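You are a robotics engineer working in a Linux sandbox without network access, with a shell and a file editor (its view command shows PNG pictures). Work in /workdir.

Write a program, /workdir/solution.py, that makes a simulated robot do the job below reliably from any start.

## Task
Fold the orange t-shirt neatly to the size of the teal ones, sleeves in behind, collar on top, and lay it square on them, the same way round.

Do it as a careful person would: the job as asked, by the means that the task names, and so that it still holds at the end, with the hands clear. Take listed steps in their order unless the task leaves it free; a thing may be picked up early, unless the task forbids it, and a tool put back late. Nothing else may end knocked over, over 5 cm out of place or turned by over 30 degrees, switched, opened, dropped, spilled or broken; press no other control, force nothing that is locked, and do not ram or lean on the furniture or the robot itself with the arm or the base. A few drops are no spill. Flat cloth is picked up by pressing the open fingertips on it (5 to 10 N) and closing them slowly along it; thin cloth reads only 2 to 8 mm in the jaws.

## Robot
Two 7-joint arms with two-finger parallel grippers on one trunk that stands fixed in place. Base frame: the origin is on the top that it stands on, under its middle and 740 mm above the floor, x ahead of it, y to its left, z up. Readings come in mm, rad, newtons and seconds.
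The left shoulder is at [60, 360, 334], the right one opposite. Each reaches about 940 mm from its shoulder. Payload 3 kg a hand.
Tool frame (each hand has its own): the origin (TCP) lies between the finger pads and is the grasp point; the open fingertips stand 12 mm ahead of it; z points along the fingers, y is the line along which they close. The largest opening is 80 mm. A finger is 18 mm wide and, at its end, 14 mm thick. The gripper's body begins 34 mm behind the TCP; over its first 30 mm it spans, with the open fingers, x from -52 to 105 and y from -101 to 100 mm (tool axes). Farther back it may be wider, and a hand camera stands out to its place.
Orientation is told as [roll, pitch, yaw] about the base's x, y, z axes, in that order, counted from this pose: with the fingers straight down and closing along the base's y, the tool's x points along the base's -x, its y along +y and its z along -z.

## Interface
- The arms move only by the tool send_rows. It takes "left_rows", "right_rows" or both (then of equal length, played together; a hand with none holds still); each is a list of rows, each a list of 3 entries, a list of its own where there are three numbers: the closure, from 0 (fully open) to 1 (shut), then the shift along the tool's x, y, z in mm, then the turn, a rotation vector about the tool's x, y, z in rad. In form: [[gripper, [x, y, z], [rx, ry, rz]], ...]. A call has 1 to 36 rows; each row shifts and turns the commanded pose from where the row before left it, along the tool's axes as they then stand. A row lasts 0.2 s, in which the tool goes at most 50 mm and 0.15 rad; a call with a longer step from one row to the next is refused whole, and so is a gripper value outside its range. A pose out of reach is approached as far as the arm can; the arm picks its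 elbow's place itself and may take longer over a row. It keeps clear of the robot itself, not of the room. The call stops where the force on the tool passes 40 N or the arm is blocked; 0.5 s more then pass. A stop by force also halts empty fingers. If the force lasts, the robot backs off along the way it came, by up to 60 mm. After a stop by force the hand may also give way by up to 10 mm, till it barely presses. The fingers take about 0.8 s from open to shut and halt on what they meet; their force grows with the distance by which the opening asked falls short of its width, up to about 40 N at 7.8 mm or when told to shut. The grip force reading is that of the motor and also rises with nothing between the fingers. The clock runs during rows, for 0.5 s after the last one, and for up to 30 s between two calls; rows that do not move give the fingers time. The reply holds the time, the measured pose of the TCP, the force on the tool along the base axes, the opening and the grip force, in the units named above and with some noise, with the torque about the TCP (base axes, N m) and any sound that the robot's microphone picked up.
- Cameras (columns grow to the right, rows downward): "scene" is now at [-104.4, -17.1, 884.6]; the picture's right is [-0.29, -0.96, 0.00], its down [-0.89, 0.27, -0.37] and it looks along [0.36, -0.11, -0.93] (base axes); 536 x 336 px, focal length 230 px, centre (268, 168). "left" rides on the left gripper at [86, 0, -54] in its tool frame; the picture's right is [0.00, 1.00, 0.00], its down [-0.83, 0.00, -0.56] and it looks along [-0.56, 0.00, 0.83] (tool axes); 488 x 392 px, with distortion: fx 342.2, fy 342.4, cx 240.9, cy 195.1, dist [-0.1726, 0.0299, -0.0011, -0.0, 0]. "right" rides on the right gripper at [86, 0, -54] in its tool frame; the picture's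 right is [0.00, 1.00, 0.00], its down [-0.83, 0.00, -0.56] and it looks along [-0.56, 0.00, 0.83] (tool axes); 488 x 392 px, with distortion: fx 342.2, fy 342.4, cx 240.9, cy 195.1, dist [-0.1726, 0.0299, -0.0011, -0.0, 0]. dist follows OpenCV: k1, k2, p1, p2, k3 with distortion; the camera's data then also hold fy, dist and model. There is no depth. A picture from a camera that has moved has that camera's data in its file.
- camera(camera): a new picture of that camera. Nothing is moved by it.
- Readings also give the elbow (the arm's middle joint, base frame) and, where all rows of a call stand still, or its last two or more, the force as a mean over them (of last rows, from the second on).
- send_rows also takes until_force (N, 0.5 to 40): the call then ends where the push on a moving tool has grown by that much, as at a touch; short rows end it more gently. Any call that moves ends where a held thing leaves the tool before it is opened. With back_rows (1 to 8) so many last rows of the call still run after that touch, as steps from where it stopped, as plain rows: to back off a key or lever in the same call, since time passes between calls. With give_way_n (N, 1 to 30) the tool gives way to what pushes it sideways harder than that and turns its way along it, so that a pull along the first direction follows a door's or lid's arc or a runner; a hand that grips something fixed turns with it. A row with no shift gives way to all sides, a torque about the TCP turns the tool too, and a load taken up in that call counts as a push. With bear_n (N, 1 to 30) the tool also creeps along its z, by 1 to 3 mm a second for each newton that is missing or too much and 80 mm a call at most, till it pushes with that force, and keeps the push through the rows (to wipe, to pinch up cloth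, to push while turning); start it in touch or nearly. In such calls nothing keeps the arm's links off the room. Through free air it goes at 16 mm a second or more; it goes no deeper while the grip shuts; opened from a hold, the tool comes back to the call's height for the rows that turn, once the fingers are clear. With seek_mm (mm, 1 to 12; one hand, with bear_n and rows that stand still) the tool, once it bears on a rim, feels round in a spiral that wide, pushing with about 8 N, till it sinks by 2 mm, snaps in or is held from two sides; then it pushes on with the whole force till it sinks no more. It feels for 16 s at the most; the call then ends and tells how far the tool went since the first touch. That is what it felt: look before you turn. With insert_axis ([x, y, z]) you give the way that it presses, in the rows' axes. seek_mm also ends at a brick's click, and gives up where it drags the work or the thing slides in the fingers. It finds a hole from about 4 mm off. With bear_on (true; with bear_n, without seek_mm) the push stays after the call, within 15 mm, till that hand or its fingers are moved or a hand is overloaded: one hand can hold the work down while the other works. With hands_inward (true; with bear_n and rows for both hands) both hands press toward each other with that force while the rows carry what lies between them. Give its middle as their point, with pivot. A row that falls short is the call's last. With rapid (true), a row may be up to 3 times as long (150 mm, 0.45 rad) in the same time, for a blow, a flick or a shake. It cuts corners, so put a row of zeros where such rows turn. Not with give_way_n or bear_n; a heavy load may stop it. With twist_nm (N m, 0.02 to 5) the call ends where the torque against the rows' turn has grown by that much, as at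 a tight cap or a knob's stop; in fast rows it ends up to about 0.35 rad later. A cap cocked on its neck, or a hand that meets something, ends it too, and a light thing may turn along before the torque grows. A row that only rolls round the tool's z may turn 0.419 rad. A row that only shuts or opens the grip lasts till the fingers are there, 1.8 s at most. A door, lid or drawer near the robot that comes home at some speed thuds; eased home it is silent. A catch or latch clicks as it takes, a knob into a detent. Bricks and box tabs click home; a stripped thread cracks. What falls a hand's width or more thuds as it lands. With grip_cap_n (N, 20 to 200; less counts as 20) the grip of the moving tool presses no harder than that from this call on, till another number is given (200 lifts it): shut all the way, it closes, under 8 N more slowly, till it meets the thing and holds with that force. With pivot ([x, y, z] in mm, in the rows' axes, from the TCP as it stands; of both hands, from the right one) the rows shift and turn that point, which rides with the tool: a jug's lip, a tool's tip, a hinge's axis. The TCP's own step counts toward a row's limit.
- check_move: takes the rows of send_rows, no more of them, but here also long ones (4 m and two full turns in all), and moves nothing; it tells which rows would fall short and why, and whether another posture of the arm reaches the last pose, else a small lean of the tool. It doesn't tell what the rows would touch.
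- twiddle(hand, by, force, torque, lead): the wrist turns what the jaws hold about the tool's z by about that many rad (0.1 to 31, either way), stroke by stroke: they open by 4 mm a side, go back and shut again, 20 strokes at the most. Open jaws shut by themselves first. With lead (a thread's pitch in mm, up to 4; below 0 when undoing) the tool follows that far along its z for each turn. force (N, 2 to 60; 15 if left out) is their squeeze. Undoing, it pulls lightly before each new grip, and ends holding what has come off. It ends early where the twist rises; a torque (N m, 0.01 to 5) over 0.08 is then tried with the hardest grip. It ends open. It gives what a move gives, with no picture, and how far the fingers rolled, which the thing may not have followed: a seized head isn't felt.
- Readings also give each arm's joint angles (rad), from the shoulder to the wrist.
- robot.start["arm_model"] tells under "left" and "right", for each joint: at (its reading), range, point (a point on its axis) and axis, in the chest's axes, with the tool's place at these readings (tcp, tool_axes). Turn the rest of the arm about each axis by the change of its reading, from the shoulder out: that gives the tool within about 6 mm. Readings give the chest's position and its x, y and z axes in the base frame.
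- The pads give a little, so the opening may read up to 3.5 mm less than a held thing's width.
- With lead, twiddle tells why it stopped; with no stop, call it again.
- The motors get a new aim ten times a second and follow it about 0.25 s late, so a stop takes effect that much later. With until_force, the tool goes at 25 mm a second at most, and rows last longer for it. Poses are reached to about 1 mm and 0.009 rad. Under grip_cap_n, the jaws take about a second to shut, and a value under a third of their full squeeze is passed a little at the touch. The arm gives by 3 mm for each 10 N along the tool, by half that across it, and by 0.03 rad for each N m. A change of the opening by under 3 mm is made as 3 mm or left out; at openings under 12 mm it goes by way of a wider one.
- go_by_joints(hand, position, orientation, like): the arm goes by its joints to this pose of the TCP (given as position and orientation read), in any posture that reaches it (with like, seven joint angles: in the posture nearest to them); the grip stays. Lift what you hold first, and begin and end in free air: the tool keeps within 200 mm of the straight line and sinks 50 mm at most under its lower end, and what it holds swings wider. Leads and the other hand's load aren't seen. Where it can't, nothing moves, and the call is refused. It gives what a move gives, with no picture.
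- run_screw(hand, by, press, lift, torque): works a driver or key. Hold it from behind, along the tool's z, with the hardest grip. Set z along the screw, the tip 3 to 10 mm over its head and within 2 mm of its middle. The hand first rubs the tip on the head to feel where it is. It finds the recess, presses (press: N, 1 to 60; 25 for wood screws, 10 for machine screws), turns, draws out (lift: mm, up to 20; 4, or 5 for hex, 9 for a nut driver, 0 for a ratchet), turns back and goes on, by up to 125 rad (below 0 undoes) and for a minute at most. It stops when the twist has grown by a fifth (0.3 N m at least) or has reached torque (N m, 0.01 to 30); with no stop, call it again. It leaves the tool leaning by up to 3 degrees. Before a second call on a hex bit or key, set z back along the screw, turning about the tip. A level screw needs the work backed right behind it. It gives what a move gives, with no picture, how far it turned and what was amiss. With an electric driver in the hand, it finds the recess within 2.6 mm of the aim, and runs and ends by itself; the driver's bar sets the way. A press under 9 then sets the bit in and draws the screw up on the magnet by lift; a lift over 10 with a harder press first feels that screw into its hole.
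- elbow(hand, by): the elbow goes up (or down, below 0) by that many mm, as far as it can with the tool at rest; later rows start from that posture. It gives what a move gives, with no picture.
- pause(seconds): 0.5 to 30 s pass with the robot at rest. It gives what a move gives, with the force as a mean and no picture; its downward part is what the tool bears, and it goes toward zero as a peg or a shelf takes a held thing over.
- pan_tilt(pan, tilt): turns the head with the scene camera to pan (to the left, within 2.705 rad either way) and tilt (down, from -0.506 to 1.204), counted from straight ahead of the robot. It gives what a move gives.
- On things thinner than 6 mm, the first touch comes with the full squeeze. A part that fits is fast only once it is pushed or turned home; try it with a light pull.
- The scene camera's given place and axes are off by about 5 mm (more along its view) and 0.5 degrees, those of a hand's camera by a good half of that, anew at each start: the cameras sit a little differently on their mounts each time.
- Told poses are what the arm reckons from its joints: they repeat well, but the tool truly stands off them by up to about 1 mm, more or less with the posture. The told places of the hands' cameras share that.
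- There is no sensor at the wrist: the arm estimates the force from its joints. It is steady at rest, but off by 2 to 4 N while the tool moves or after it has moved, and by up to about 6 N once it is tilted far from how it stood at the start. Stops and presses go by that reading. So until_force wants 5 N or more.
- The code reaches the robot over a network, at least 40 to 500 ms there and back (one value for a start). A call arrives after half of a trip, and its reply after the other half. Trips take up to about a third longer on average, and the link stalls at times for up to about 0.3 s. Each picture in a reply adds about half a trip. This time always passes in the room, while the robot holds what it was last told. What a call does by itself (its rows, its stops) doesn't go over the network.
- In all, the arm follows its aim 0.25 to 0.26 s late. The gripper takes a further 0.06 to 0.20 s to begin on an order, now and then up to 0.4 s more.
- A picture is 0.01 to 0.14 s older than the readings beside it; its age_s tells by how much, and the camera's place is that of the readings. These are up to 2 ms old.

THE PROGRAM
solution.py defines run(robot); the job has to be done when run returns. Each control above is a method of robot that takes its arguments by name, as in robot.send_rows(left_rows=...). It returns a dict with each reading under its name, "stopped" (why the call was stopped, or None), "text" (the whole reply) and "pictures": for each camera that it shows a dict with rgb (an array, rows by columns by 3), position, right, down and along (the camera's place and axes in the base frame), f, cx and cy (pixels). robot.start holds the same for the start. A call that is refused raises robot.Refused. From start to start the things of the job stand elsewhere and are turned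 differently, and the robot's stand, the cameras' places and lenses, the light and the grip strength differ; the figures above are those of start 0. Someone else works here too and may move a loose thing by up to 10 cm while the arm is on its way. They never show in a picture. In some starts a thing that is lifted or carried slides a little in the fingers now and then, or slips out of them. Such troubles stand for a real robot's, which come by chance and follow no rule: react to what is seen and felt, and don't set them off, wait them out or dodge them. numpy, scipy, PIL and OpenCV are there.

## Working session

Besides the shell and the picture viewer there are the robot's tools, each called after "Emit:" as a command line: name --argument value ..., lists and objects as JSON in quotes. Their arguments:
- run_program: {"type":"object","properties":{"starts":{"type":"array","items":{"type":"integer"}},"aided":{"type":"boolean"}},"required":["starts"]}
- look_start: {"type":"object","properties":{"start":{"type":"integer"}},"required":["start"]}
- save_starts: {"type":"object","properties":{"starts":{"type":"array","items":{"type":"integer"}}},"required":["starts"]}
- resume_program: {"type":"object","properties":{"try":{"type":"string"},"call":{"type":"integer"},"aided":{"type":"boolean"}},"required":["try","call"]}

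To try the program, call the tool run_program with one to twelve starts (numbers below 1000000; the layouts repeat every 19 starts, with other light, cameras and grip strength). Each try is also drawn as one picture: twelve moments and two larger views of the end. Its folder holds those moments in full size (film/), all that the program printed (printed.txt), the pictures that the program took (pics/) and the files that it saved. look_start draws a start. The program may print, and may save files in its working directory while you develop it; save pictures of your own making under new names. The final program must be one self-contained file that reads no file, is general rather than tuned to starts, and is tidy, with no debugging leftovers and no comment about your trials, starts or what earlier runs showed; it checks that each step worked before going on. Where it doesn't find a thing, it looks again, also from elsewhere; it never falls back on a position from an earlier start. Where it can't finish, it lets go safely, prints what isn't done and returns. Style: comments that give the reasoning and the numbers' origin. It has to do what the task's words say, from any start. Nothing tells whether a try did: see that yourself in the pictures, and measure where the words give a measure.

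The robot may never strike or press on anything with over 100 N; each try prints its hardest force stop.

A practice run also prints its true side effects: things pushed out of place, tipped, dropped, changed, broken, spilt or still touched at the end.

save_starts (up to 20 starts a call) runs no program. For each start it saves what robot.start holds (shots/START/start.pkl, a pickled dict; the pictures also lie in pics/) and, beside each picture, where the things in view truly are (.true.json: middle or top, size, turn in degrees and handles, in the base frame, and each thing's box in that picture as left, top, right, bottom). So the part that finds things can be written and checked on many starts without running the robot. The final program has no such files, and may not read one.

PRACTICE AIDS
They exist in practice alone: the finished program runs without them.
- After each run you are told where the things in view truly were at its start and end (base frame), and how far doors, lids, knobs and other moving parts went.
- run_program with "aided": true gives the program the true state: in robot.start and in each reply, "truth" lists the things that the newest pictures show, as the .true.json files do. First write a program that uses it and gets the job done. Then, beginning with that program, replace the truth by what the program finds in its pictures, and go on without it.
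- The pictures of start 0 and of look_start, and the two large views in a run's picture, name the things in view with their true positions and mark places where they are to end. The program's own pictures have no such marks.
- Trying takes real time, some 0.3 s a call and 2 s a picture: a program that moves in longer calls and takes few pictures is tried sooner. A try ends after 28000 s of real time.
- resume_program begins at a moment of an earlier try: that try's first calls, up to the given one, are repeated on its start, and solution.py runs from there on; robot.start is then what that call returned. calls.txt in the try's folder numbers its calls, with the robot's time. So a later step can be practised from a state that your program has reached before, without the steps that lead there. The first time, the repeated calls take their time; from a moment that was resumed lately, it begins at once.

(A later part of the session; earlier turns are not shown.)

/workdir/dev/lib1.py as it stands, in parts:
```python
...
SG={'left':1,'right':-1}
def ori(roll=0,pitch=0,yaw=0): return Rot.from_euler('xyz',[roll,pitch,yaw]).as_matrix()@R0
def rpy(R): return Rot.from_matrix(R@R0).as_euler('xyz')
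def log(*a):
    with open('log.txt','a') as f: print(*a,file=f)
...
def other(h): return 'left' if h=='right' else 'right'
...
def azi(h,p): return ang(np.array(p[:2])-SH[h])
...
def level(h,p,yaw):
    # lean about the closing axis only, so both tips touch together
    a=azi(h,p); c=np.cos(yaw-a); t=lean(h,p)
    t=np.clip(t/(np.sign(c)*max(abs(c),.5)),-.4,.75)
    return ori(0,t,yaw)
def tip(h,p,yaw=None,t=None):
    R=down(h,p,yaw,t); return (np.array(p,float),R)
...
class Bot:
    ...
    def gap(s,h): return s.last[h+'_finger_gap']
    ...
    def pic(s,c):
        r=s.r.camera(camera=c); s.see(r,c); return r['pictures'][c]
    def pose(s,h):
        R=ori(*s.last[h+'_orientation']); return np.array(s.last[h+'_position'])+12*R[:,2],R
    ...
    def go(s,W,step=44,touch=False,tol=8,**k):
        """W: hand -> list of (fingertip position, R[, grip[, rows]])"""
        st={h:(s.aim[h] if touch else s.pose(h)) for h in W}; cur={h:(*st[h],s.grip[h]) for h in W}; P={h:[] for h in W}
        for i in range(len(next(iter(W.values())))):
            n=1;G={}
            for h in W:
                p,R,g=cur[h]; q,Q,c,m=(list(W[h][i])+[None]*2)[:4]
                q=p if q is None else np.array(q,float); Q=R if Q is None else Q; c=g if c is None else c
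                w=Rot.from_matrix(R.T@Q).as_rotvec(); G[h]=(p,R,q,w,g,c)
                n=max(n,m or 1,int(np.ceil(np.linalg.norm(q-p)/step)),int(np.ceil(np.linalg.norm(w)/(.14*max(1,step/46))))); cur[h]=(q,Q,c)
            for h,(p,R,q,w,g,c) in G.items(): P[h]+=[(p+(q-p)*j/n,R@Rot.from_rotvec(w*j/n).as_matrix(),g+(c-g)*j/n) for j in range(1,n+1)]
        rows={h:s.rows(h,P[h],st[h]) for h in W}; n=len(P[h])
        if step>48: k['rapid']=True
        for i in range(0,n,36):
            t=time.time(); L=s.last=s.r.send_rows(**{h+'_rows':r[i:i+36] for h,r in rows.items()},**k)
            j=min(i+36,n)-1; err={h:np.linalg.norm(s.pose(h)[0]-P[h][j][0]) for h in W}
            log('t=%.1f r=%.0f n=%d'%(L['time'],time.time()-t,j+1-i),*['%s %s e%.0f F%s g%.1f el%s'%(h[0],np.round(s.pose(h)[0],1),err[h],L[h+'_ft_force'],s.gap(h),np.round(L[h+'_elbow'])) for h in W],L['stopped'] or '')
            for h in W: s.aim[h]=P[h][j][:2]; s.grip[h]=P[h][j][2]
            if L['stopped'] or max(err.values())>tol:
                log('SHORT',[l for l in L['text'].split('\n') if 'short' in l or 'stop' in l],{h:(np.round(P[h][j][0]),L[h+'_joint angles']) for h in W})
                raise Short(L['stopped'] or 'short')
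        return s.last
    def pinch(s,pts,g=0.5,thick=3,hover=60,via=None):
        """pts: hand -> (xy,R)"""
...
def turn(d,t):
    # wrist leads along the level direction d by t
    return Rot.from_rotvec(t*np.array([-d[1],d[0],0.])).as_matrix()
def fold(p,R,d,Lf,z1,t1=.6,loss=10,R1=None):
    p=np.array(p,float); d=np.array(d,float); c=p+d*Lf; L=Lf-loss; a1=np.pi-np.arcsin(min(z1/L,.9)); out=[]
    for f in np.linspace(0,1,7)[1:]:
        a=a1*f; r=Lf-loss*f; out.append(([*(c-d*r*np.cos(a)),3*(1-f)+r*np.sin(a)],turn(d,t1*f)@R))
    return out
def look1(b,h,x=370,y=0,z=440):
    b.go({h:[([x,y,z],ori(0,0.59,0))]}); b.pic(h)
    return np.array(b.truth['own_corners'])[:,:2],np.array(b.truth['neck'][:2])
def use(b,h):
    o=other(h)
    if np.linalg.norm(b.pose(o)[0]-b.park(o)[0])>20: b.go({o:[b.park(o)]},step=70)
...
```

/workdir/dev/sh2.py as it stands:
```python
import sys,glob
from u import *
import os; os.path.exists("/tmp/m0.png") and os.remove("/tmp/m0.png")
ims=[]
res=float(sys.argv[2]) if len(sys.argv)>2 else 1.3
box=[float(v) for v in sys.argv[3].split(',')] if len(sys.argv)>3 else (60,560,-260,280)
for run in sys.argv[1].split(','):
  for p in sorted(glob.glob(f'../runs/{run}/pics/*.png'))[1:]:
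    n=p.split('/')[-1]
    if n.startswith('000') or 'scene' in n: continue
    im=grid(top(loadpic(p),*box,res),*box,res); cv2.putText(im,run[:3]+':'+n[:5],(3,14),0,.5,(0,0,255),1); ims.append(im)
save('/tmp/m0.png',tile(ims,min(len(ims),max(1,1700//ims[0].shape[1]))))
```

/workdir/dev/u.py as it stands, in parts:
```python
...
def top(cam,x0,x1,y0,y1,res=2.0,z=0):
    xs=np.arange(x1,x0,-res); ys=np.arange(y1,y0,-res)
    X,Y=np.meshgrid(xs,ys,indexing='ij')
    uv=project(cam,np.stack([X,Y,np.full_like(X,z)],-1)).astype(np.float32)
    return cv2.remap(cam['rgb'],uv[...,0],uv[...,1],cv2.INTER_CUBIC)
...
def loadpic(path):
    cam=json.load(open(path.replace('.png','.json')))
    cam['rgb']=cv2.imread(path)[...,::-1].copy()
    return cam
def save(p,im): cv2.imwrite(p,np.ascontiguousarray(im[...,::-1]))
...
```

```bash
cd /workdir; cat > dev/e11.py <<'E'
def job(robot):
    b=Bot(robot); d=(1,.0); h='right'; R=ori(0,0,0)
    b.pinch({h:((455,28),R)},g=.5,thick=3)
    b.go({h:[([460,28,10],None),([550,20,8],None),(None,None,.5),([550,20,80],None)]},step=25)
    cs,nk=look1(b,h)
    P={h:np.array([nk[0]+30,nk[1]-5+sg*80]) for h,sg in SG.items()}
    R={h:turn((0,-sg),.1)@turn(d,.08)@ori(0,0,-sg*np.pi/2) for h,sg in SG.items()}
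    b.go({h:[([330,13+sg*170,250],R[h])] for h,sg in SG.items()})
    b.pinch({h:(P[h],R[h]) for h in SG},via={h:[([260,13+sg*90,120],R[h]),([*(P[h]+[20,0]),70],turn(d,.2)@R[h])] for h,sg in SG.items()},g=.55,thick=4,hover=30)
    W={h:fold(P[h]-[80,0],R[h],d,168,40,.55,12) for h in SG}
    for h in SG:
        W[h][0]=([*(P[h]+[-5,0]),70],turn(d,.35)@R[h]); W[h][1]=([*(P[h]+[0,0]),150],turn(d,.35)@R[h]); W[h][2]=([*(P[h]+[30,0]),180],turn(d,.4)@R[h])
    b.go({h:w[:3] for h,w in W.items()},step=35,tol=20); b.pic('scene')
    b.go({h:w[3:]+[(None,None,.55),(np.array(w[-1][0])+[25,0,25],None),(np.array(w[-1][0])+[35,SG[h]*40,120],R[h])] for h,w in W.items()},step=35)
    use(b,'right'); look1(b,'right',z=380)
E
cat dev/lib1.py dev/e11.py > solution.py
```

```text
(no output)
```

Emit:
resume_program --try "018_start13" --call 52 --aided true

```text
start 13: the program ran to its end; ended at 188 s after 16 calls; force stops 0; side effects: none; picture: runs/020_start13/film.png
truly, at the start (base frame, mm): orange t-shirt middle [288.0, 42.0, 22.0], its own corners (two of the hem, then the upper outer ends) [[326.0, 82.0, 3.0], [286.0, 35.0, 2.0], [234.0, 87.0, 1.0], [371.0, -49.0, 2.0]], the middle of its top edge [258.0, -8.0, 2.0], 22% lying open; folded teal t-shirt middle [300.0, 484.0, 31.0], turned 68.0 degrees; folded teal t-shirt middle [290.0, 480.0, 10.0], turned 66.0 degrees
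truly, at the end (base frame, mm): orange t-shirt middle [395.0, 14.0, 11.0], its own corners (two of the hem, then the upper outer ends) [[523.0, 55.0, -34.0], [519.0, -25.0, -23.0], [416.0, -34.0, 8.0], [324.0, 80.0, 18.0]], the middle of its top edge [471.0, 34.0, 13.0], 33% lying open; folded teal t-shirt middle [300.0, 484.0, 31.0], turned 68.0 degrees; folded teal t-shirt middle [290.0, 480.0, 10.0], turned 66.0 degrees
```

```bash
cd /workdir; cat runs/020_start13/log.txt | cut -c1-200; ls runs/020_start13/pics; cd dev; python3 sh2.py 020_start13 1 20,540,-200,220
```

```text
t=152.4 r=4 n=11 r [456.   26.3  14.8] e2 F[1.3, 1.0, -0.2] g39.4 el[ 151. -120.  535.] 
t=153.7 r=7 n=3 r [455.1  28.2   3.3] e2 F[-0.2, -0.2, 5.1] g39.4 el[ 154. -115.  528.] 
t=159.3 r=35 n=1 r [455.3  29.    3.1] e2 F[-1.6, -1.2, 5.4] g3.4 el[ 155. -115.  528.] 
t=162.1 r=16 n=9 r [548.6  18.4  77.2] e3 F[0.9, -0.6, -1.9] g40.3 el[ 180. -133.  536.] 
t=164.8 r=7 n=10 r [370.4   1.1 440. ] e1 F[0.6, 1.3, 0.4] g40.3 el[ 126. -300.  648.] 
pic right [[524, 61, -87], [524, -7, -66], [270, 29, 18], [302, 57, 25]] [166.0, 30.0, 3.0] 0.49 35.0
t=168.1 r=2 n=12 l [329.8 182.7 250.3] e1 F[-0.1, 0.0, 0.1] g35.8 el[  7. 444. 645.] r [ 328.6 -157.4  251.1] e2 F[0.5, 1.4, 0.2] g40.3 el[  96. -512.  621.] 
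t=171.9 r=6 n=9 l [195.6 103.9  20. ] e2 F[0.0, -0.8, 0.2] g35.8 el[299. 398. 553.] r [197.1 -55.   18.1] e1 F[0.9, 0.8, 0.5] g36.2 el[  51. -189.  612.] 
t=173.1 r=6 n=3 l [195.8 104.8   6.9] e2 F[-0.2, -0.9, 7.3] g35.8 el[316. 405. 532.] r [196.4 -54.7   6.7] e2 F[2.1, -0.6, 5.0] g36.2 el[  52. -177.  604.] 
t=174.8 r=10 n=1 l [196.4 104.9   6.3] e1 F[1.1, -0.7, 5.2] g1.9 el[317. 406. 530.] r [196.  -54.5   6.4] e2 F[1.5, 1.7, 4.8] g2.4 el[  51. -176.  604.] 
t=177.0 r=13 n=8 l [225.8 105.2 179.2] e1 F[0.2, -0.7, -2.4] g1.8 el[267. 538. 513.] r [226.8 -56.6 179.6] e2 F[-0.3, 1.6, -0.8] g2.2 el[ 117. -357.  656.] 
pic scene [[524, 55, -33], [519, -25, -23], [256, 23, 120], [289, 58, 78]] [214.0, 32.0, 185.0] 0.43 191.0
t=183.1 r=32 n=17 l [469.2 143.8 160.2] e1 F[-0.5, -0.4, -0.3] g35.8 el[304. 563. 412.] r [469.2 -94.9 158.5] e2 F[0.8, 0.1, 0.7] g36.1 el[ 131. -242.  630.] 
t=185.1 r=2 n=6 l [420.9 480.2 329.7] e1 F[1.6, -0.8, 0.3] g35.8 el[  2. 668. 425.] 
t=188.1 r=2 n=12 r [369.3  -0.4 380.4] e1 F[1.0, 1.0, -2.0] g36.1 el[ 122. -289.  647.] 
pic right [[523, 55, -34], [519, -25, -23], [416, -34, 8], [324, 80, 18]] [471.0, 34.0, 13.0] 0.33 50.0
075_right.json
075_right.png
082_right.json
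082_right.png
090_scene.json
090_scene.png
095_right.json
095_right.png
```

View /tmp/m0.png

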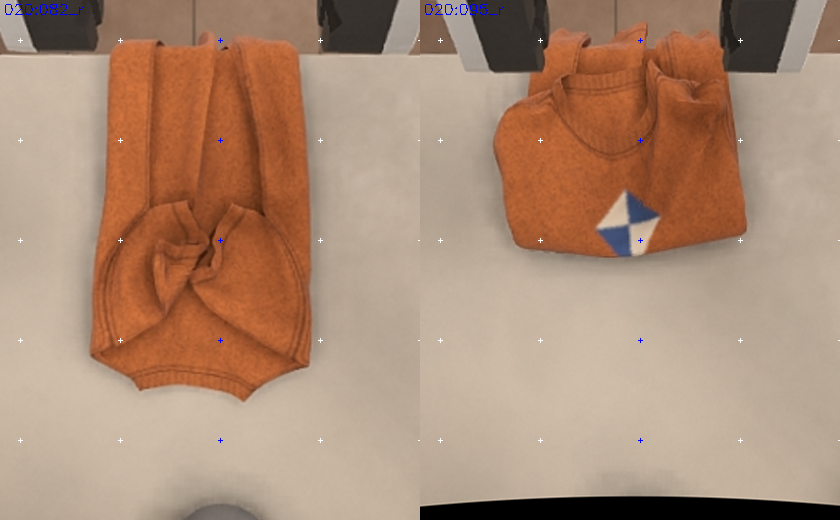

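```bash
cd /workdir; python3 - <<'E'
import cv2,numpy as np,glob
a=cv2.imread('runs/020_start13/pics/090_scene.png')[60:260,168:368]
a=cv2.resize(a,None,fx=3.5,fy=3.5,interpolation=cv2.INTER_CUBIC)
b=cv2.imread('runs/020_start13/pics/095_right.png')[::-1,::-1][60:260,144:344]
b=cv2.resize(b,None,fx=3.5,fy=3.5,interpolation=cv2.INTER_CUBIC)
cv2.imwrite('/tmp/a.png',np.hstack([a,b]))
print(glob.glob('runs/020_start13/film/*'))
E
```

```text
['runs/020_start13/film/05_177s.png', 'runs/020_start13/film/03_168s.png', 'runs/020_start13/film/09_188s.png', 'runs/020_start13/film/01_159s.png', 'runs/020_start13/film/06_177s.png', 'runs/020_start13/film/11_188s.png', 'runs/020_start13/film/02_159s.png', 'runs/020_start13/film/07_177s.png', 'runs/020_start13/film/10_188s.png', 'runs/020_start13/film/00_149s.png', 'runs/020_start13/film/08_177s.png', 'runs/020_start13/film/04_168s.png']
```

View /tmp/a.png

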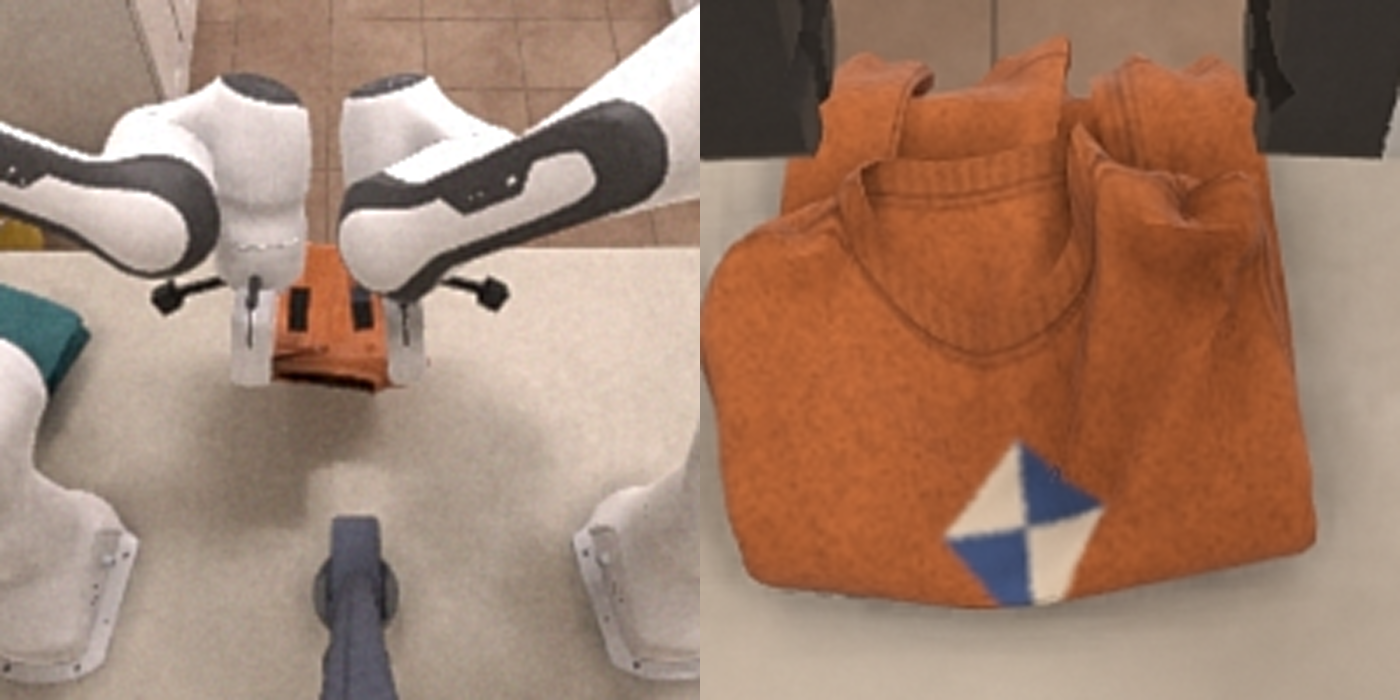

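```bash
cd /workdir; cat > dev/e12.py <<'E'
def job(robot):
    b=Bot(robot); h='right'; R=ori(0,0,np.pi/2); d=(-1,0)
    b.pinch({h:((468,28),R)},g=.55,thick=3)
    W=fold((618,20),R,d,196,40,.55,12)
    x=np.array(W[-1][0])
    b.go({h:[([472,28,10],None),([618,20,10],None)]+W+[(None,None,.55),(x+[-25,0,25],None),(x+[-15,0,120],R)]},step=35)
    use(b,'left'); cs,nk=look1(b,'left',z=380)
E
cat dev/lib1.py dev/e12.py > solution.py
```

```text
(no output)
```

Emit:
resume_program --try "018_start13" --call 52 --aided true

```text
start 13: the program ran to its end; ended at 173 s after 7 calls; force stops 0; side effects: none; picture: runs/021_start13/film.png
truly, at the start (base frame, mm): orange t-shirt middle [288.0, 42.0, 22.0], its own corners (two of the hem, then the upper outer ends) [[326.0, 82.0, 3.0], [286.0, 35.0, 2.0], [234.0, 87.0, 1.0], [371.0, -49.0, 2.0]], the middle of its top edge [258.0, -8.0, 2.0], 22% lying open; folded teal t-shirt middle [300.0, 484.0, 31.0], turned 68.0 degrees; folded teal t-shirt middle [290.0, 480.0, 10.0], turned 66.0 degrees
truly, at the end (base frame, mm): orange t-shirt middle [335.0, 16.0, 14.0], its own corners (two of the hem, then the upper outer ends) [[273.0, 31.0, 31.0], [305.0, 24.0, 32.0], [341.0, 26.0, 14.0], [366.0, 50.0, 15.0]], the middle of its top edge [237.0, 29.0, 2.0], 27% lying open
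```

```bash
cd /workdir; cat runs/021_start13/log.txt | cut -c1-200; tail -2 runs/021_start13/calls.txt; cd dev; python3 sh2.py 021_start13 .7 120,540,-160,200
```

```text
t=153.1 r=3 n=14 r [468.2  26.5  14.5] e2 F[1.5, 0.9, -0.2] g36.2 el[ 178. -135.  540.] 
t=154.3 r=5 n=3 r [468.2  28.    2.8] e2 F[1.2, 0.0, 3.0] g36.2 el[ 183. -132.  533.] 
t=159.9 r=22 n=1 r [468.1  28.5   2.8] e2 F[0.4, -0.4, 3.1] g5.3 el[ 183. -132.  533.] 
t=167.1 r=41 n=31 r [227.   19.1 159. ] e1 F[0.2, 0.9, -1.9] g36.2 el[ 124. -333.  653.] 
t=169.7 r=2 n=9 r [ 420.7 -480.1  329.4] e1 F[0.3, -0.5, 1.4] g36.2 el[ -48. -591.  538.] 
t=172.9 r=3 n=12 l [370.5  -0.5 380.1] e1 F[0.3, -0.7, -1.4] g35.8 el[133. 301. 647.] 
pic left [[273, 31, 31], [305, 24, 32], [341, 26, 14], [366, 50, 15]] [237.0, 29.0, 2.0] 0.27 50.0
58 172.9 s send_rows
59 173.1 s camera
```

View /tmp/m0.png

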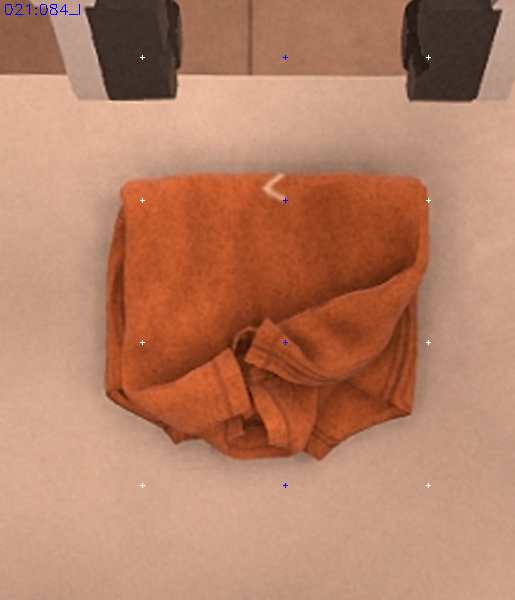

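```bash
cd /workdir; cat >> dev/lib1.py <<'E'
def press(b,h,p,R,g,z0,zmin,step=3):
    b.go({h:[([*p,70],R,g),([*p,z0+8],R)]}); f0=b.last[h+'_ft_force'][2]; z=z0
    try:
        while True:
            b.go({h:[([*p,z],R),(None,None)]})
            if b.last[h+'_ft_force'][2]-f0>3 or z<=zmin: break
            z=max(z-step,zmin)
    except Short: b.aim[h]=b.pose(h)
    for k in range(3):
        try: b.go({h:[(b.aim[h][0],None,1,1)]},touch=True,tol=12)
        except Short: b.aim[h]=b.pose(h)
        if b.gap(h)<20: break
E
cat > dev/e13.py <<'E'
def job(robot):
    b=Bot(robot); h='left'; R=ori(0,0,-np.pi/2)
    press(b,h,(396,8),R,.25,12,2)
    b.go({h:[([396,8,40],None),([360,8,150],None),([330,8,290],None)]},step=35); b.pic('scene')
    yaw=np.radians(68); d=np.array([np.sin(yaw),-np.cos(yaw)]); C=np.array([300,484.])
    Y=ori(0,0,yaw)
    b.go({h:[([400,150,310],ori(0,0,-.3)),([380,400,310],Y)]},step=35); b.pic('scene')
    c=C-d*105; L=185; W=[]
    for s,z,t in ((10,290,.75),(0,235,.75),(45,205,.7),(110,170,.6),(160,120,.6),(190,80,.6)):
        W.append(([*(c+d*s),z],turn(d,t)@Y))
    b.go({h:W[:2]},step=35,tol=30); b.pic('scene')
    b.go({h:W[2:]},step=30,tol=30); b.pic('scene')
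    x=np.array(W[-1][0]); d3=np.array([*d,0])
    b.go({h:[(None,None,.4),(x+d3*30+[0,0,30],None),(x+d3*50+[0,0,120],Y)]})
    b.go({h:[([440,470,330],ori(0,.2,0))]}); 
    b.go({h:[([420,480,380],ori(0,.75,0))]},tol=50); b.pic(h); b.pic('scene')
E
cat dev/lib1.py dev/e13.py > solution.py
```

```text
(no output)
```

Emit:
resume_program --try "021_start13" --call 59 --aided true

```text
start 13: the program ran to its end; ended at 203 s after 18 calls; force stops 0; side effects: none; picture: runs/022_start13/film.png
truly, at the start (base frame, mm): orange t-shirt middle [288.0, 42.0, 22.0], its own corners (two of the hem, then the upper outer ends) [[326.0, 82.0, 3.0], [286.0, 35.0, 2.0], [234.0, 87.0, 1.0], [371.0, -49.0, 2.0]], the middle of its top edge [258.0, -8.0, 2.0], 22% lying open; folded teal t-shirt middle [300.0, 484.0, 31.0], turned 68.0 degrees; folded teal t-shirt middle [290.0, 480.0, 10.0], turned 66.0 degrees
truly, at the end (base frame, mm): orange t-shirt middle [322.0, 478.0, 61.0], its own corners (two of the hem, then the upper outer ends) [[218.0, 487.0, 43.0], [223.0, 573.0, 65.0], [335.0, 462.0, 62.0], [346.0, 429.0, 58.0]], the middle of its top edge [242.0, 505.0, 108.0], 26% lying open; folded teal t-shirt middle [300.0, 484.0, 31.0], turned 68.0 degrees; folded teal t-shirt middle [290.0, 480.0, 10.0], turned 66.0 degrees
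```

```bash
cd /workdir; cat runs/022_start13/log.txt | cut -c1-200; ls runs/022_start13/pics
```

```text
t=176.6 r=5 n=14 l [395.6   8.4  19.5] e1 F[0.6, -0.4, 0.6] g59.8 el[219. 220. 583.] 
t=177.6 r=7 n=2 l [396.4   8.1  12.4] e1 F[0.8, -1.2, 0.5] g59.8 el[222. 217. 579.] 
t=178.7 r=7 n=2 l [396.    8.2   9.7] e1 F[0.4, -0.7, 1.0] g59.8 el[224. 216. 577.] 
t=179.7 r=8 n=2 l [396.1   7.1   7. ] e1 F[0.6, 0.9, 4.4] g59.9 el[226. 214. 575.] 
t=181.7 r=17 n=1 l [396.4   7.1   6.8] e1 F[0.5, -1.5, 4.1] g7.0 el[227. 215. 575.] 
t=184.3 r=21 n=10 l [328.2   7.4 288.3] e3 F[0.4, -0.7, -1.3] g7.0 el[ 39. 351. 660.] 
pic scene [[289, 53, 61], [317, -44, 91], [315, 13, 244], [320, 43, 262]] [339.0, 20.0, 133.0] 0.13 310.0
t=189.4 r=47 n=21 l [381.2 399.7 309.2] e1 F[1.6, -2.7, -0.3] g6.6 el[-81. 327. 627.] 
pic scene [[396, 331, 82], [412, 425, 109], [391, 390, 261], [373, 364, 281]] [356.0, 393.0, 153.0] 0.12 331.0
t=191.8 r=26 n=8 l [202.4 522.3 234.7] e1 F[-0.2, -1.5, -2.2] g6.4 el[-41. 309. 640.] 
pic scene [[207, 489, 44], [208, 581, 44], [202, 517, 183], [193, 487, 203]] [165.0, 529.0, 78.0] 0.11 252.0
t=194.8 r=33 n=10 l [378.9 451.   80.1] e1 F[-0.5, -0.9, -1.8] g6.4 el[195. 389. 630.] 
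pic scene [[218, 487, 43], [223, 572, 68], [334, 460, 65], [343, 427, 63]] [240.0, 505.0, 107.0] 0.23 112.0
t=197.5 r=21 n=7 l [424.7 433.4 200.2] e1 F[0.5, -0.9, 0.7] g48.2 el[ 35. 346. 659.] 
t=199.9 r=3 n=9 l [440.  471.  329.4] e1 F[1.2, -0.8, -0.1] g48.2 el[ 29. 366. 659.] 
t=202.1 r=3 n=4 l [419.8 480.7 379.4] e1 F[-0.1, -0.5, -1.5] g48.2 el[128. 377. 653.] 
pic left [[218, 487, 43], [223, 573, 65], [335, 462, 62], [346, 429, 58]] [242.0, 505.0, 108.0] 0.26 109.0
pic scene [[218, 487, 43], [223, 573, 65], [335, 462, 62], [346, 429, 58]] [242.0, 505.0, 108.0] 0.26 109.0
085_left.json
085_left.png
093_scene.json
093_scene.png
095_scene.json
095_scene.png
097_scene.json
097_scene.png
099_scene.json
099_scene.png
103_left.json
103_left.png
104_scene.json
104_scene.png
```

View /workdir/runs/022_start13/film.png

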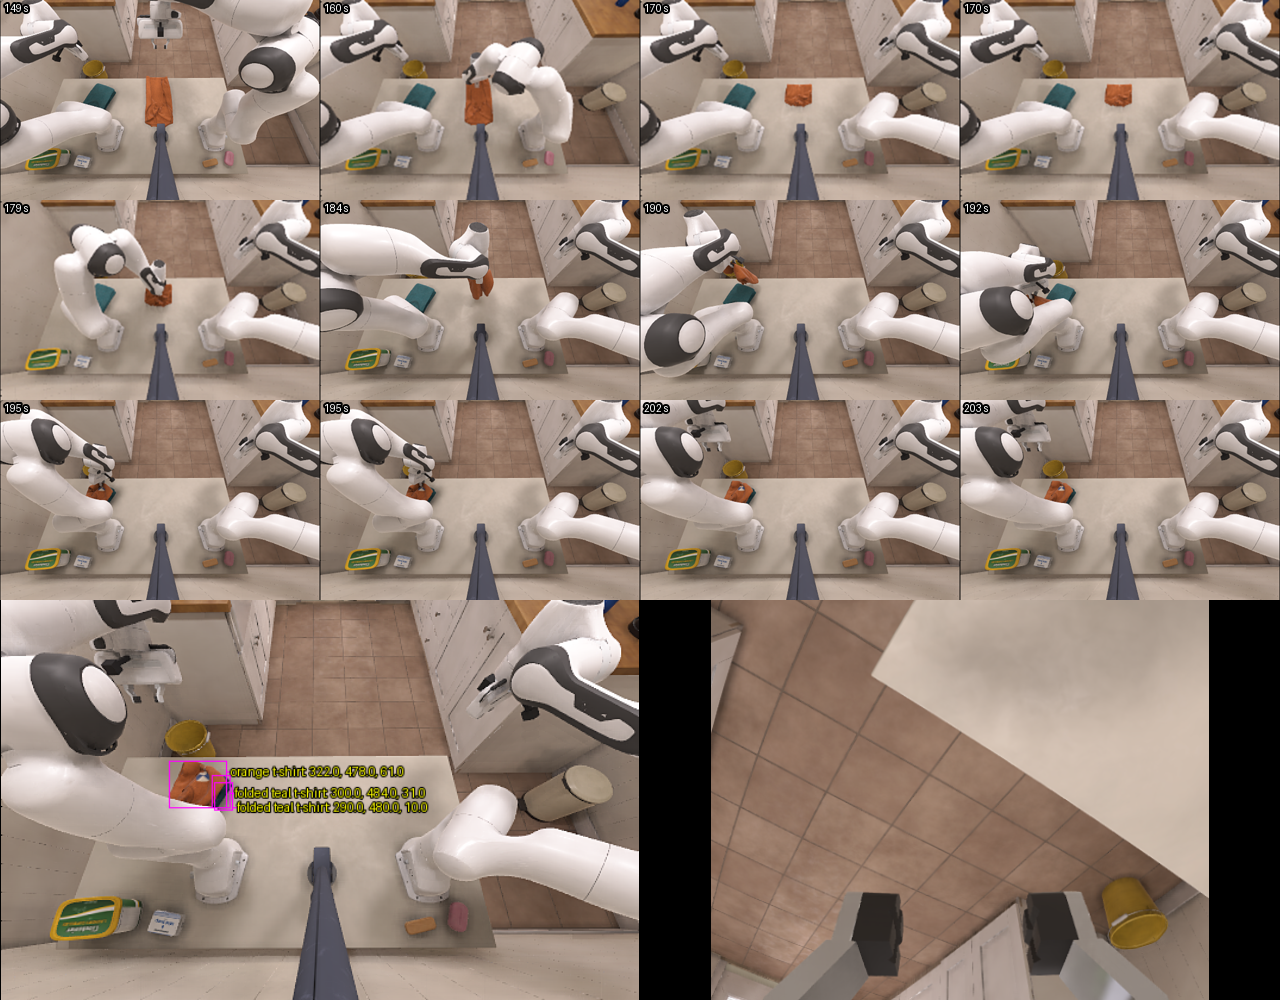

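```bash
cd /workdir/dev; python3 - <<'E'
from u import *
r='../runs/022_start13/pics/'
a=top(loadpic(r+'103_left.png'),130,480,310,660,.7,z=60)
b=cv2.resize(loadpic(r+'093_scene.png')['rgb'][45:145,215:315],(500,500),interpolation=cv2.INTER_CUBIC)
c=cv2.resize(loadpic(r+'095_scene.png')['rgb'][50:150,130:230],(500,500),interpolation=cv2.INTER_CUBIC)
save('/tmp/a.png',np.hstack([a,b,c]))
E
```

```text
Traceback (most recent call last):
  File "<stdin>", line 6, in <module>
ValueError: all the input array dimensions except for the concatenation axis must match exactly, but along dimension 0, the array at index 0 has size 501 and the array at index 1 has size 500
```

View /tmp/a.png

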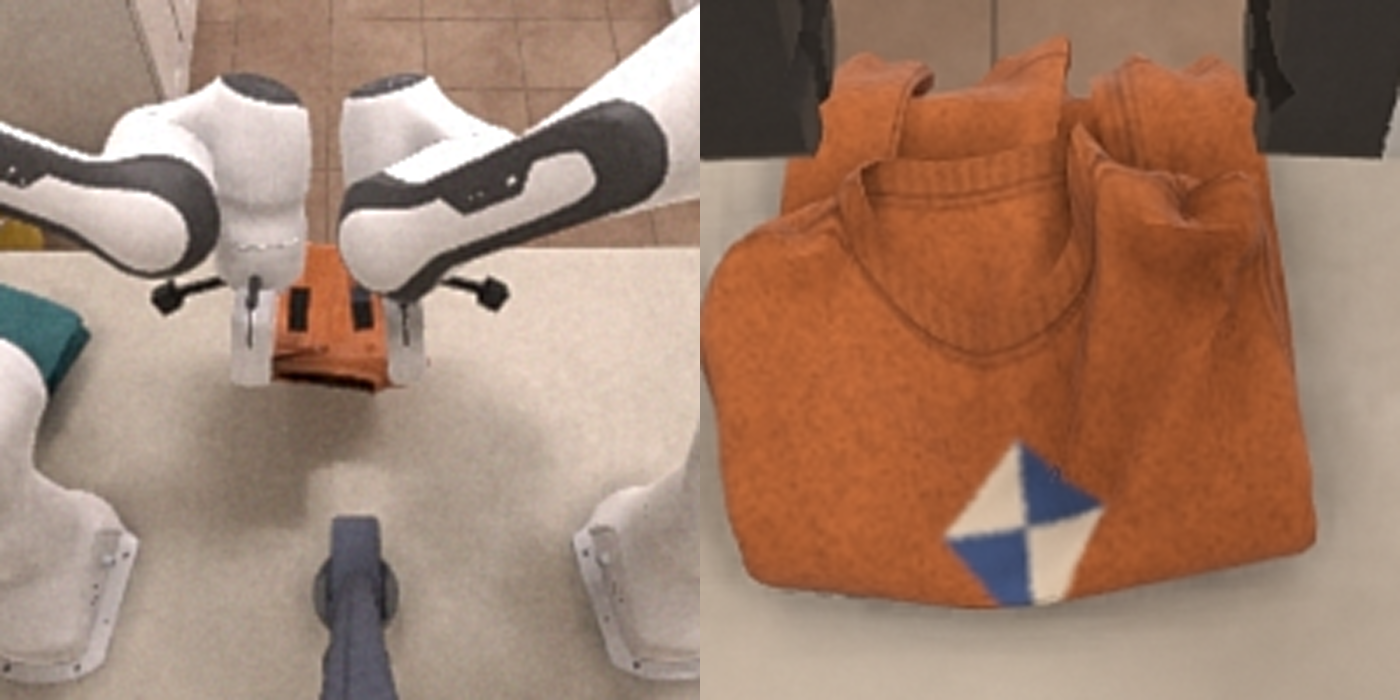

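```bash
cd /workdir/dev; rm -f /tmp/a.png; python3 - <<'E'
from u import *
r='../runs/022_start13/pics/'
a=top(loadpic(r+'103_left.png'),130,480,310,660,.7,z=60)[:500,:500]
b=cv2.resize(loadpic(r+'093_scene.png')['rgb'][45:145,215:315],(500,500),interpolation=cv2.INTER_CUBIC)
c=cv2.resize(loadpic(r+'095_scene.png')['rgb'][50:150,130:230],(500,500),interpolation=cv2.INTER_CUBIC)
save('/tmp/a.png',np.hstack([a,b,c]))
E
```

```text
(no output)
```

View /tmp/a.png

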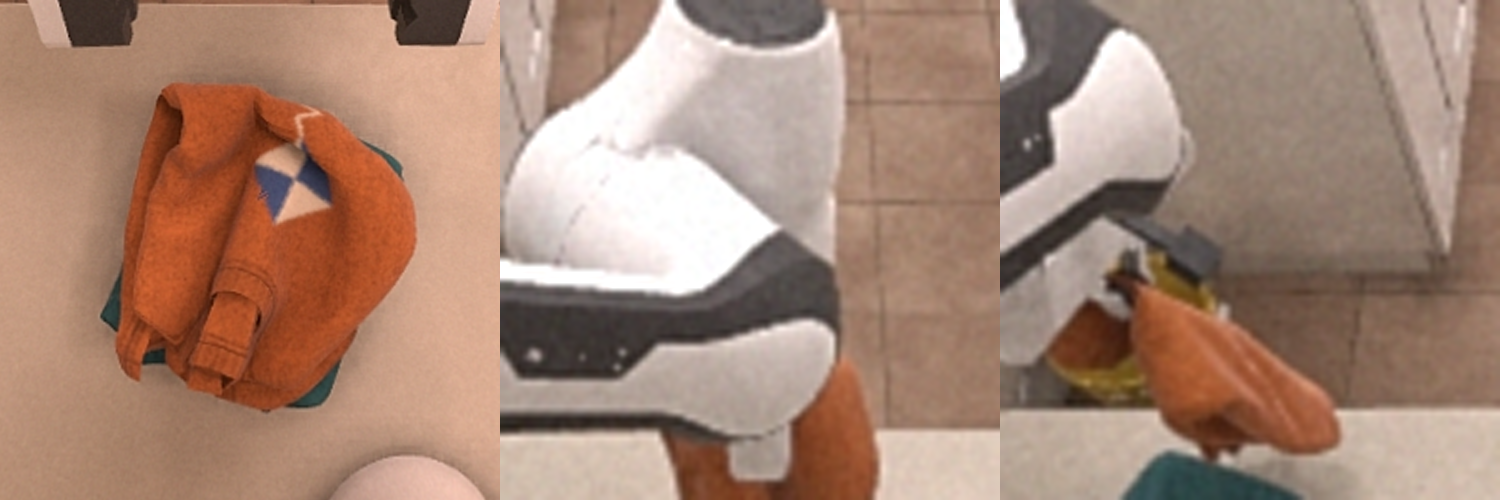

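```bash
cd /workdir; cat > dev/e14.py <<'E'
def job(robot):
    b=Bot(robot); h='right'; use(b,h); R=ori(0,0,np.pi-.001)
    b.go({h:[([400,-200,250],ori(0,0,1.6)),([330,-80,120],R)]},step=70)
    p=np.array([330.,-72])
    press(b,h,p,R,.25,9,2)
    c=np.array([330.,100]); W=[]
    for a in np.radians(np.arange(10,181,10)):
        r=172; W.append(([*(c+r*np.array([-np.sin(a),-np.cos(a)])),10],ori(0,0,np.pi-a-.3*np.sin(a)**.5*0)))
    b.go({h:W[:9]},step=35); b.pic('scene')
    b.go({h:W[9:]},step=35); x=np.array(W[-1][0])
    b.go({h:[(None,None,.3),(x+[0,10,90],None)]})
    look1(b,h,y=170,z=400)
    h='left'; use(b,h)
    R=ori(0,0,-.38); d=np.array([np.sin(.38),np.cos(.38)])
    press(b,h,x[:2],level(h,x,0),.25,9,2)
    C=np.array([300,484.]); e=C+d*72
    b.go({h:[tip(h,[*(C-d*170),60],-.3),tip(h,[*(C-d*100),90],-.38),tip(h,[*(C-d*30),75],-.38)]},step=25); b.pic('scene')
    b.go({h:[tip(h,[*e,58],-.38),(None,None,.3),tip(h,[*e,150],-.38)]},step=25)
    b.go({h:[([420,480,380],ori(0,.75,0))]},tol=50); b.pic(h)
E
cat dev/lib1.py dev/e14.py > solution.py
```

```text
(no output)
```

Emit:
resume_program --try "021_start13" --call 59 --aided true

```text
start 13: the program ran to its end; ended at 188 s after 7 calls; force stops 0; side effects: kite tee is still touched; picture: runs/023_start13/film.png
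truly, at the start (base frame, mm): orange t-shirt middle [288.0, 42.0, 22.0], its own corners (two of the hem, then the upper outer ends) [[326.0, 82.0, 3.0], [286.0, 35.0, 2.0], [234.0, 87.0, 1.0], [371.0, -49.0, 2.0]], the middle of its top edge [258.0, -8.0, 2.0], 22% lying open; folded teal t-shirt middle [300.0, 484.0, 31.0], turned 68.0 degrees; folded teal t-shirt middle [290.0, 480.0, 10.0], turned 66.0 degrees
truly, at the end (base frame, mm): orange t-shirt middle [236.0, 63.0, 13.0], its own corners (two of the hem, then the upper outer ends) [[234.0, 127.0, 30.0], [229.0, 79.0, 31.0], [246.0, 59.0, 14.0], [276.0, 40.0, 15.0]], the middle of its top edge [225.0, 160.0, 2.0], 26% lying open; folded teal t-shirt middle [300.0, 484.0, 31.0], turned 68.0 degrees; folded teal t-shirt middle [290.0, 480.0, 10.0], turned 66.0 degrees
```

```bash
cd /workdir; cat runs/023_start13/log.txt | cut -c1-170; ls runs/023_start13/pics; cd dev; python3 sh2.py 023_start13 .9 100,520,-40,680
```

```text
t=175.3 r=3 n=7 l [418.8 480.1 329.9] e1 F[0.0, -1.4, -0.1] g35.8 el[-51. 436. 632.] 
t=178.6 r=4 n=13 r [329.2 -80.4 121.7] e2 F[0.4, 0.1, 0.7] g36.2 el[ 265. -494.  550.] 
t=180.1 r=9 n=4 r [330.8 -72.   17.3] e1 F[0.8, 0.6, 0.9] g60.2 el[ 324. -439.  509.] 
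t=181.2 r=15 n=2 r [329.8 -71.7  10.2] e1 F[1.3, -1.1, 5.4] g60.1 el[ 328. -439.  503.] 
t=183.5 r=40 n=1 r [329.9 -71.4  10.6] e2 F[-0.4, 0.0, 5.7] g8.2 el[ 328. -438.  504.] 
t=187.3 r=67 n=18 r [163.6  56.6  10.6] e44 F[0.4, -0.2, 6.3] g7.6 el[ 379. -371.  266.] 
SHORT ['right hand out of reach, approached as far as the arm can: row 16 (row 16: joint 1, 2 at its end (1 is at the shoulder); short by 13.0 mm and 0.07 rad)'] {'right'
ABORT short
086_left.json
086_left.png
094_scene.json
094_scene.pngTraceback (most recent call last):
  File "/workdir/dev/sh2.py", line 12, in <module>
    save('/tmp/m0.png',tile(ims,min(len(ims),max(1,1700//ims[0].shape[1]))))
                                                         ~~~^^^
IndexError: list index out of range
```

View /tmp/m0.png

```text
The path /tmp/m0.png does not exist. Please provide a valid path.
```

```bash
cd /workdir/dev; rm -f /tmp/a.png; python3 - <<'E'
from u import *
r='../runs/023_start13/'
a=top(loadpic(r+'pics/094_scene.png'),60,460,-130,270,.8,z=15)[:500,:500]
f=cv2.imread(r+'film.png')[600:1000,:,::-1]
save('/tmp/a.png',np.hstack([a,cv2.resize(f,(1600,500))[:,150:]]))
E
```

```text
(no output)
```

View /tmp/a.png

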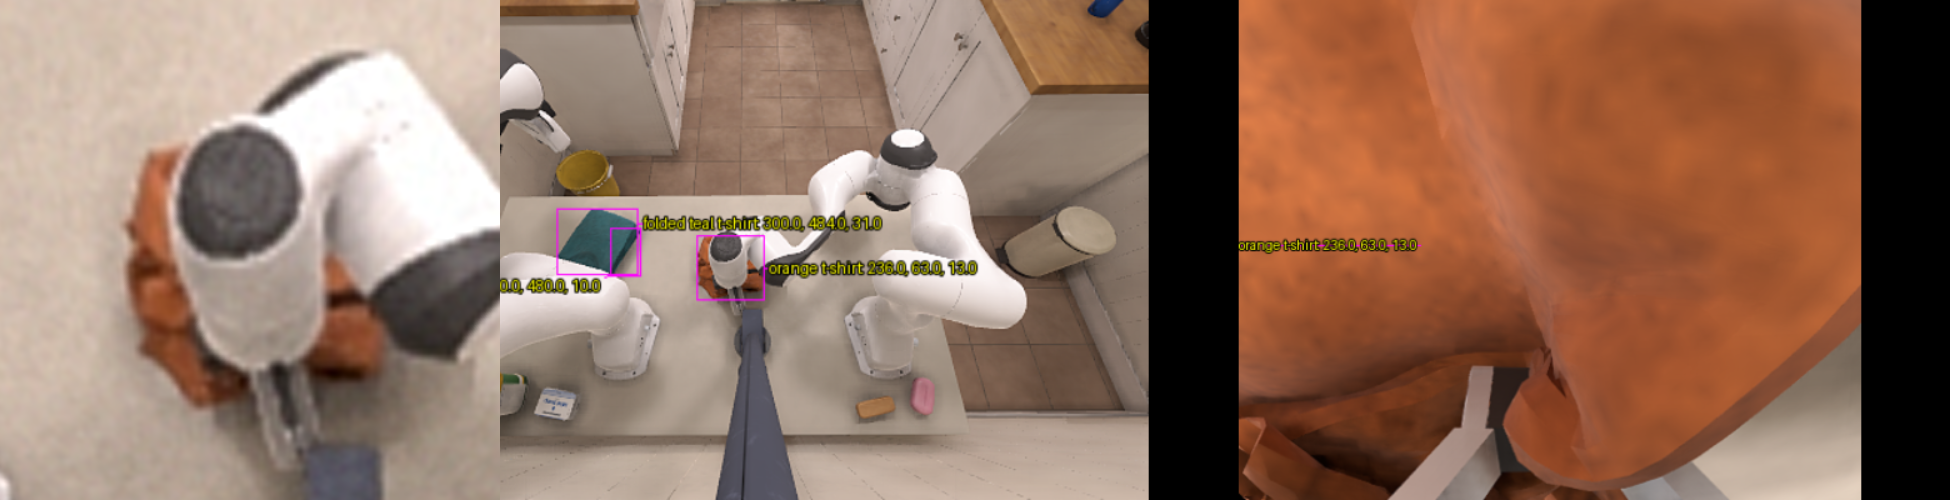

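```bash
cd /workdir; tail -3 runs/023_start13/calls.txt; python3 - <<'E'
s=open('dev/e14.py').read()
a=s.index("use(b,h); R=ori"); b=s.index("    c=np.array([330.,100])")
s=s[:a]+"b.last=robot.elbow(hand=h,by=330); log(b.last['right_elbow'],b.last['right_joint angles'],b.last['time'])\n"+s[b:]
s=s.replace("    b.go({h:W[:9]},step=35); b.pic('scene')\n    b.go({h:W[9:]},step=35)","    b.go({h:W[8:]},step=35,tol=20)").replace(",10],ori",",13],ori")
open('dev/e14.py','w').write(s)
E
cat dev/lib1.py dev/e14.py > solution.py
```

```text
64 183.5 s send_rows
65 187.3 s send_rows
66 187.5 s camera
```

Emit:
resume_program --try "023_start13" --call 65 --aided true

```text
start 13: the program ran to its end; ended at 189 s after 3 calls; force stops 0; side effects: kite tee is still touched; picture: runs/024_start13/film.png
truly, at the start (base frame, mm): orange t-shirt middle [288.0, 42.0, 22.0], its own corners (two of the hem, then the upper outer ends) [[326.0, 82.0, 3.0], [286.0, 35.0, 2.0], [234.0, 87.0, 1.0], [371.0, -49.0, 2.0]], the middle of its top edge [258.0, -8.0, 2.0], 22% lying open; folded teal t-shirt middle [300.0, 484.0, 31.0], turned 68.0 degrees; folded teal t-shirt middle [290.0, 480.0, 10.0], turned 66.0 degrees
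truly, at the end (base frame, mm): orange t-shirt middle [236.0, 63.0, 13.0], its own corners (two of the hem, then the upper outer ends) [[234.0, 127.0, 30.0], [229.0, 79.0, 31.0], [246.0, 59.0, 14.0], [276.0, 40.0, 15.0]], the middle of its top edge [225.0, 160.0, 2.0], 26% lying open; folded teal t-shirt middle [300.0, 484.0, 31.0], turned 68.0 degrees; folded teal t-shirt middle [290.0, 480.0, 10.0], turned 66.0 degrees
```

```bash
cd /workdir; cat runs/024_start13/log.txt | cut -c1-170; ls runs/024_start13/pics; cd dev; python3 sh2.py 024_start13 .9 100,520,-40,680
```

```text
[378.8, -371.1, 265.8] [2.855, -1.723, -1.82, 2.468, -1.864, 1.532, 0.387] 188.3
t=189.1 r=13 n=20 r [163.8  56.8  10.4] e272 F[0.7, 0.1, 5.6] g7.6 el[ 379. -371.  266.] 
SHORT ['right hand out of reach, approached as far as the arm can: row 1 (row 1: joint 1, 2 at its end (1 is at the shoulder); short by 21.0 mm and 0.122 rad)'] {'right':
ABORT short
097_scene.json
097_scene.pngTraceback (most recent call last):
  File "/workdir/dev/sh2.py", line 12, in <module>
    save('/tmp/m0.png',tile(ims,min(len(ims),max(1,1700//ims[0].shape[1]))))
                                                         ~~~^^^
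IndexError: list index out of range
```

```bash
cd /workdir; cat >> dev/lib1.py <<'E'
def jump(b,h,p,R):
    p=np.array(p,float); a=azi(h,p); y=rpy(R)[2]; lo=-3.6 if h=='left' else -2.05
    q7=(y-a-lo+.3)%(2*np.pi)+lo-.3
    b.last=b.r.go_by_joints(hand=h,position=(p-12*R[:,2]).tolist(),orientation=rpy(R).tolist(),like=[-a,.2,0,2.2,0,.75,float(q7)])
    b.aim[h]=(p,R); log('jump t=%.1f'%b.last['time'],h,np.round(b.pose(h)[0]),b.last[h+'_joint angles'],b.last['stopped'])
def use(b,h):
    o=other(h)
    if np.linalg.norm(b.pose(o)[0]-[480,SG[o]*480,300])>20: jump(b,o,[480,SG[o]*480,300],ori())
def look1(b,h,x=370,y=0,z=440):
    jump(b,h,[x,y,z],ori(0,0.59,0)); b.pic(h)
    return np.array(b.truth['own_corners'])[:,:2],np.array(b.truth['neck'][:2])
E
sed -i "s/b.last\[h+'_elbow'\])) for h in W\]/b.last[h+'_elbow']))  for h in W]/; s/np.round(L\[h+'_elbow'\]))/np.round(L[h+'_joint angles'],1))/" dev/lib1.py
cat > dev/e14.py <<'E'
def job(robot):
    b=Bot(robot); h='right'; use(b,h); R=ori(0,0,np.pi-.001)
    jump(b,h,[330,-80,120],R)
    p=np.array([330.,-72])
    press(b,h,p,R,.25,9,2)
    c=np.array([330.,100]); W=[]
    for a in np.radians(np.arange(10,191,10)):
        r=172; W.append(([*(c+r*np.array([-np.sin(a),-np.cos(a)])),13],ori(0,0,np.pi-a)))
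    b.go({h:W[:9]},step=35)
    b.go({h:W[9:]},step=35); x=np.array(W[-1][0])
    b.go({h:[(None,None,.3),(x+[0,10,90],None)]})
    look1(b,h,y=170,z=400)
    h='left'; use(b,h)
    R=ori(0,0,-.38); d=np.array([np.sin(.38),np.cos(.38)])
    jump(b,h,[*x[:2],120],level(h,x,0))
    press(b,h,x[:2],level(h,x,0),.25,9,2)
    C=np.array([300,484.]); e=C+d*72
    b.go({h:[tip(h,[*(C-d*170),60],-.3),tip(h,[*(C-d*100),90],-.38),tip(h,[*(C-d*30),75],-.38)]},step=25); b.pic('scene')
    b.go({h:[tip(h,[*e,58],-.38),(None,None,.3),tip(h,[*e,150],-.38)]},step=25)
    b.go({h:[([420,480,380],ori(0,.75,0))]},tol=50); b.pic(h)
E
cat dev/lib1.py dev/e14.py > solution.py
```

```text
(no output)
```

Emit:
resume_program --try "021_start13" --call 59 --aided true

```text
start 13: the program ran to its end; ended at 193 s after 8 calls; force stops 0; side effects: kite tee is still touched; picture: runs/025_start13/film.png
truly, at the start (base frame, mm): orange t-shirt middle [288.0, 42.0, 22.0], its own corners (two of the hem, then the upper outer ends) [[326.0, 82.0, 3.0], [286.0, 35.0, 2.0], [234.0, 87.0, 1.0], [371.0, -49.0, 2.0]], the middle of its top edge [258.0, -8.0, 2.0], 22% lying open; folded teal t-shirt middle [300.0, 484.0, 31.0], turned 68.0 degrees; folded teal t-shirt middle [290.0, 480.0, 10.0], turned 66.0 degrees
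truly, at the end (base frame, mm): orange t-shirt middle [245.0, 151.0, 13.0], its own corners (two of the hem, then the upper outer ends) [[296.0, 192.0, 29.0], [256.0, 168.0, 30.0], [247.0, 140.0, 14.0], [250.0, 105.0, 15.0]], the middle of its top edge [315.0, 218.0, 2.0], 26% lying open; folded teal t-shirt middle [290.0, 480.0, 10.0], turned 66.0 degrees; folded teal t-shirt middle [300.0, 484.0, 31.0], turned 68.0 degrees
```

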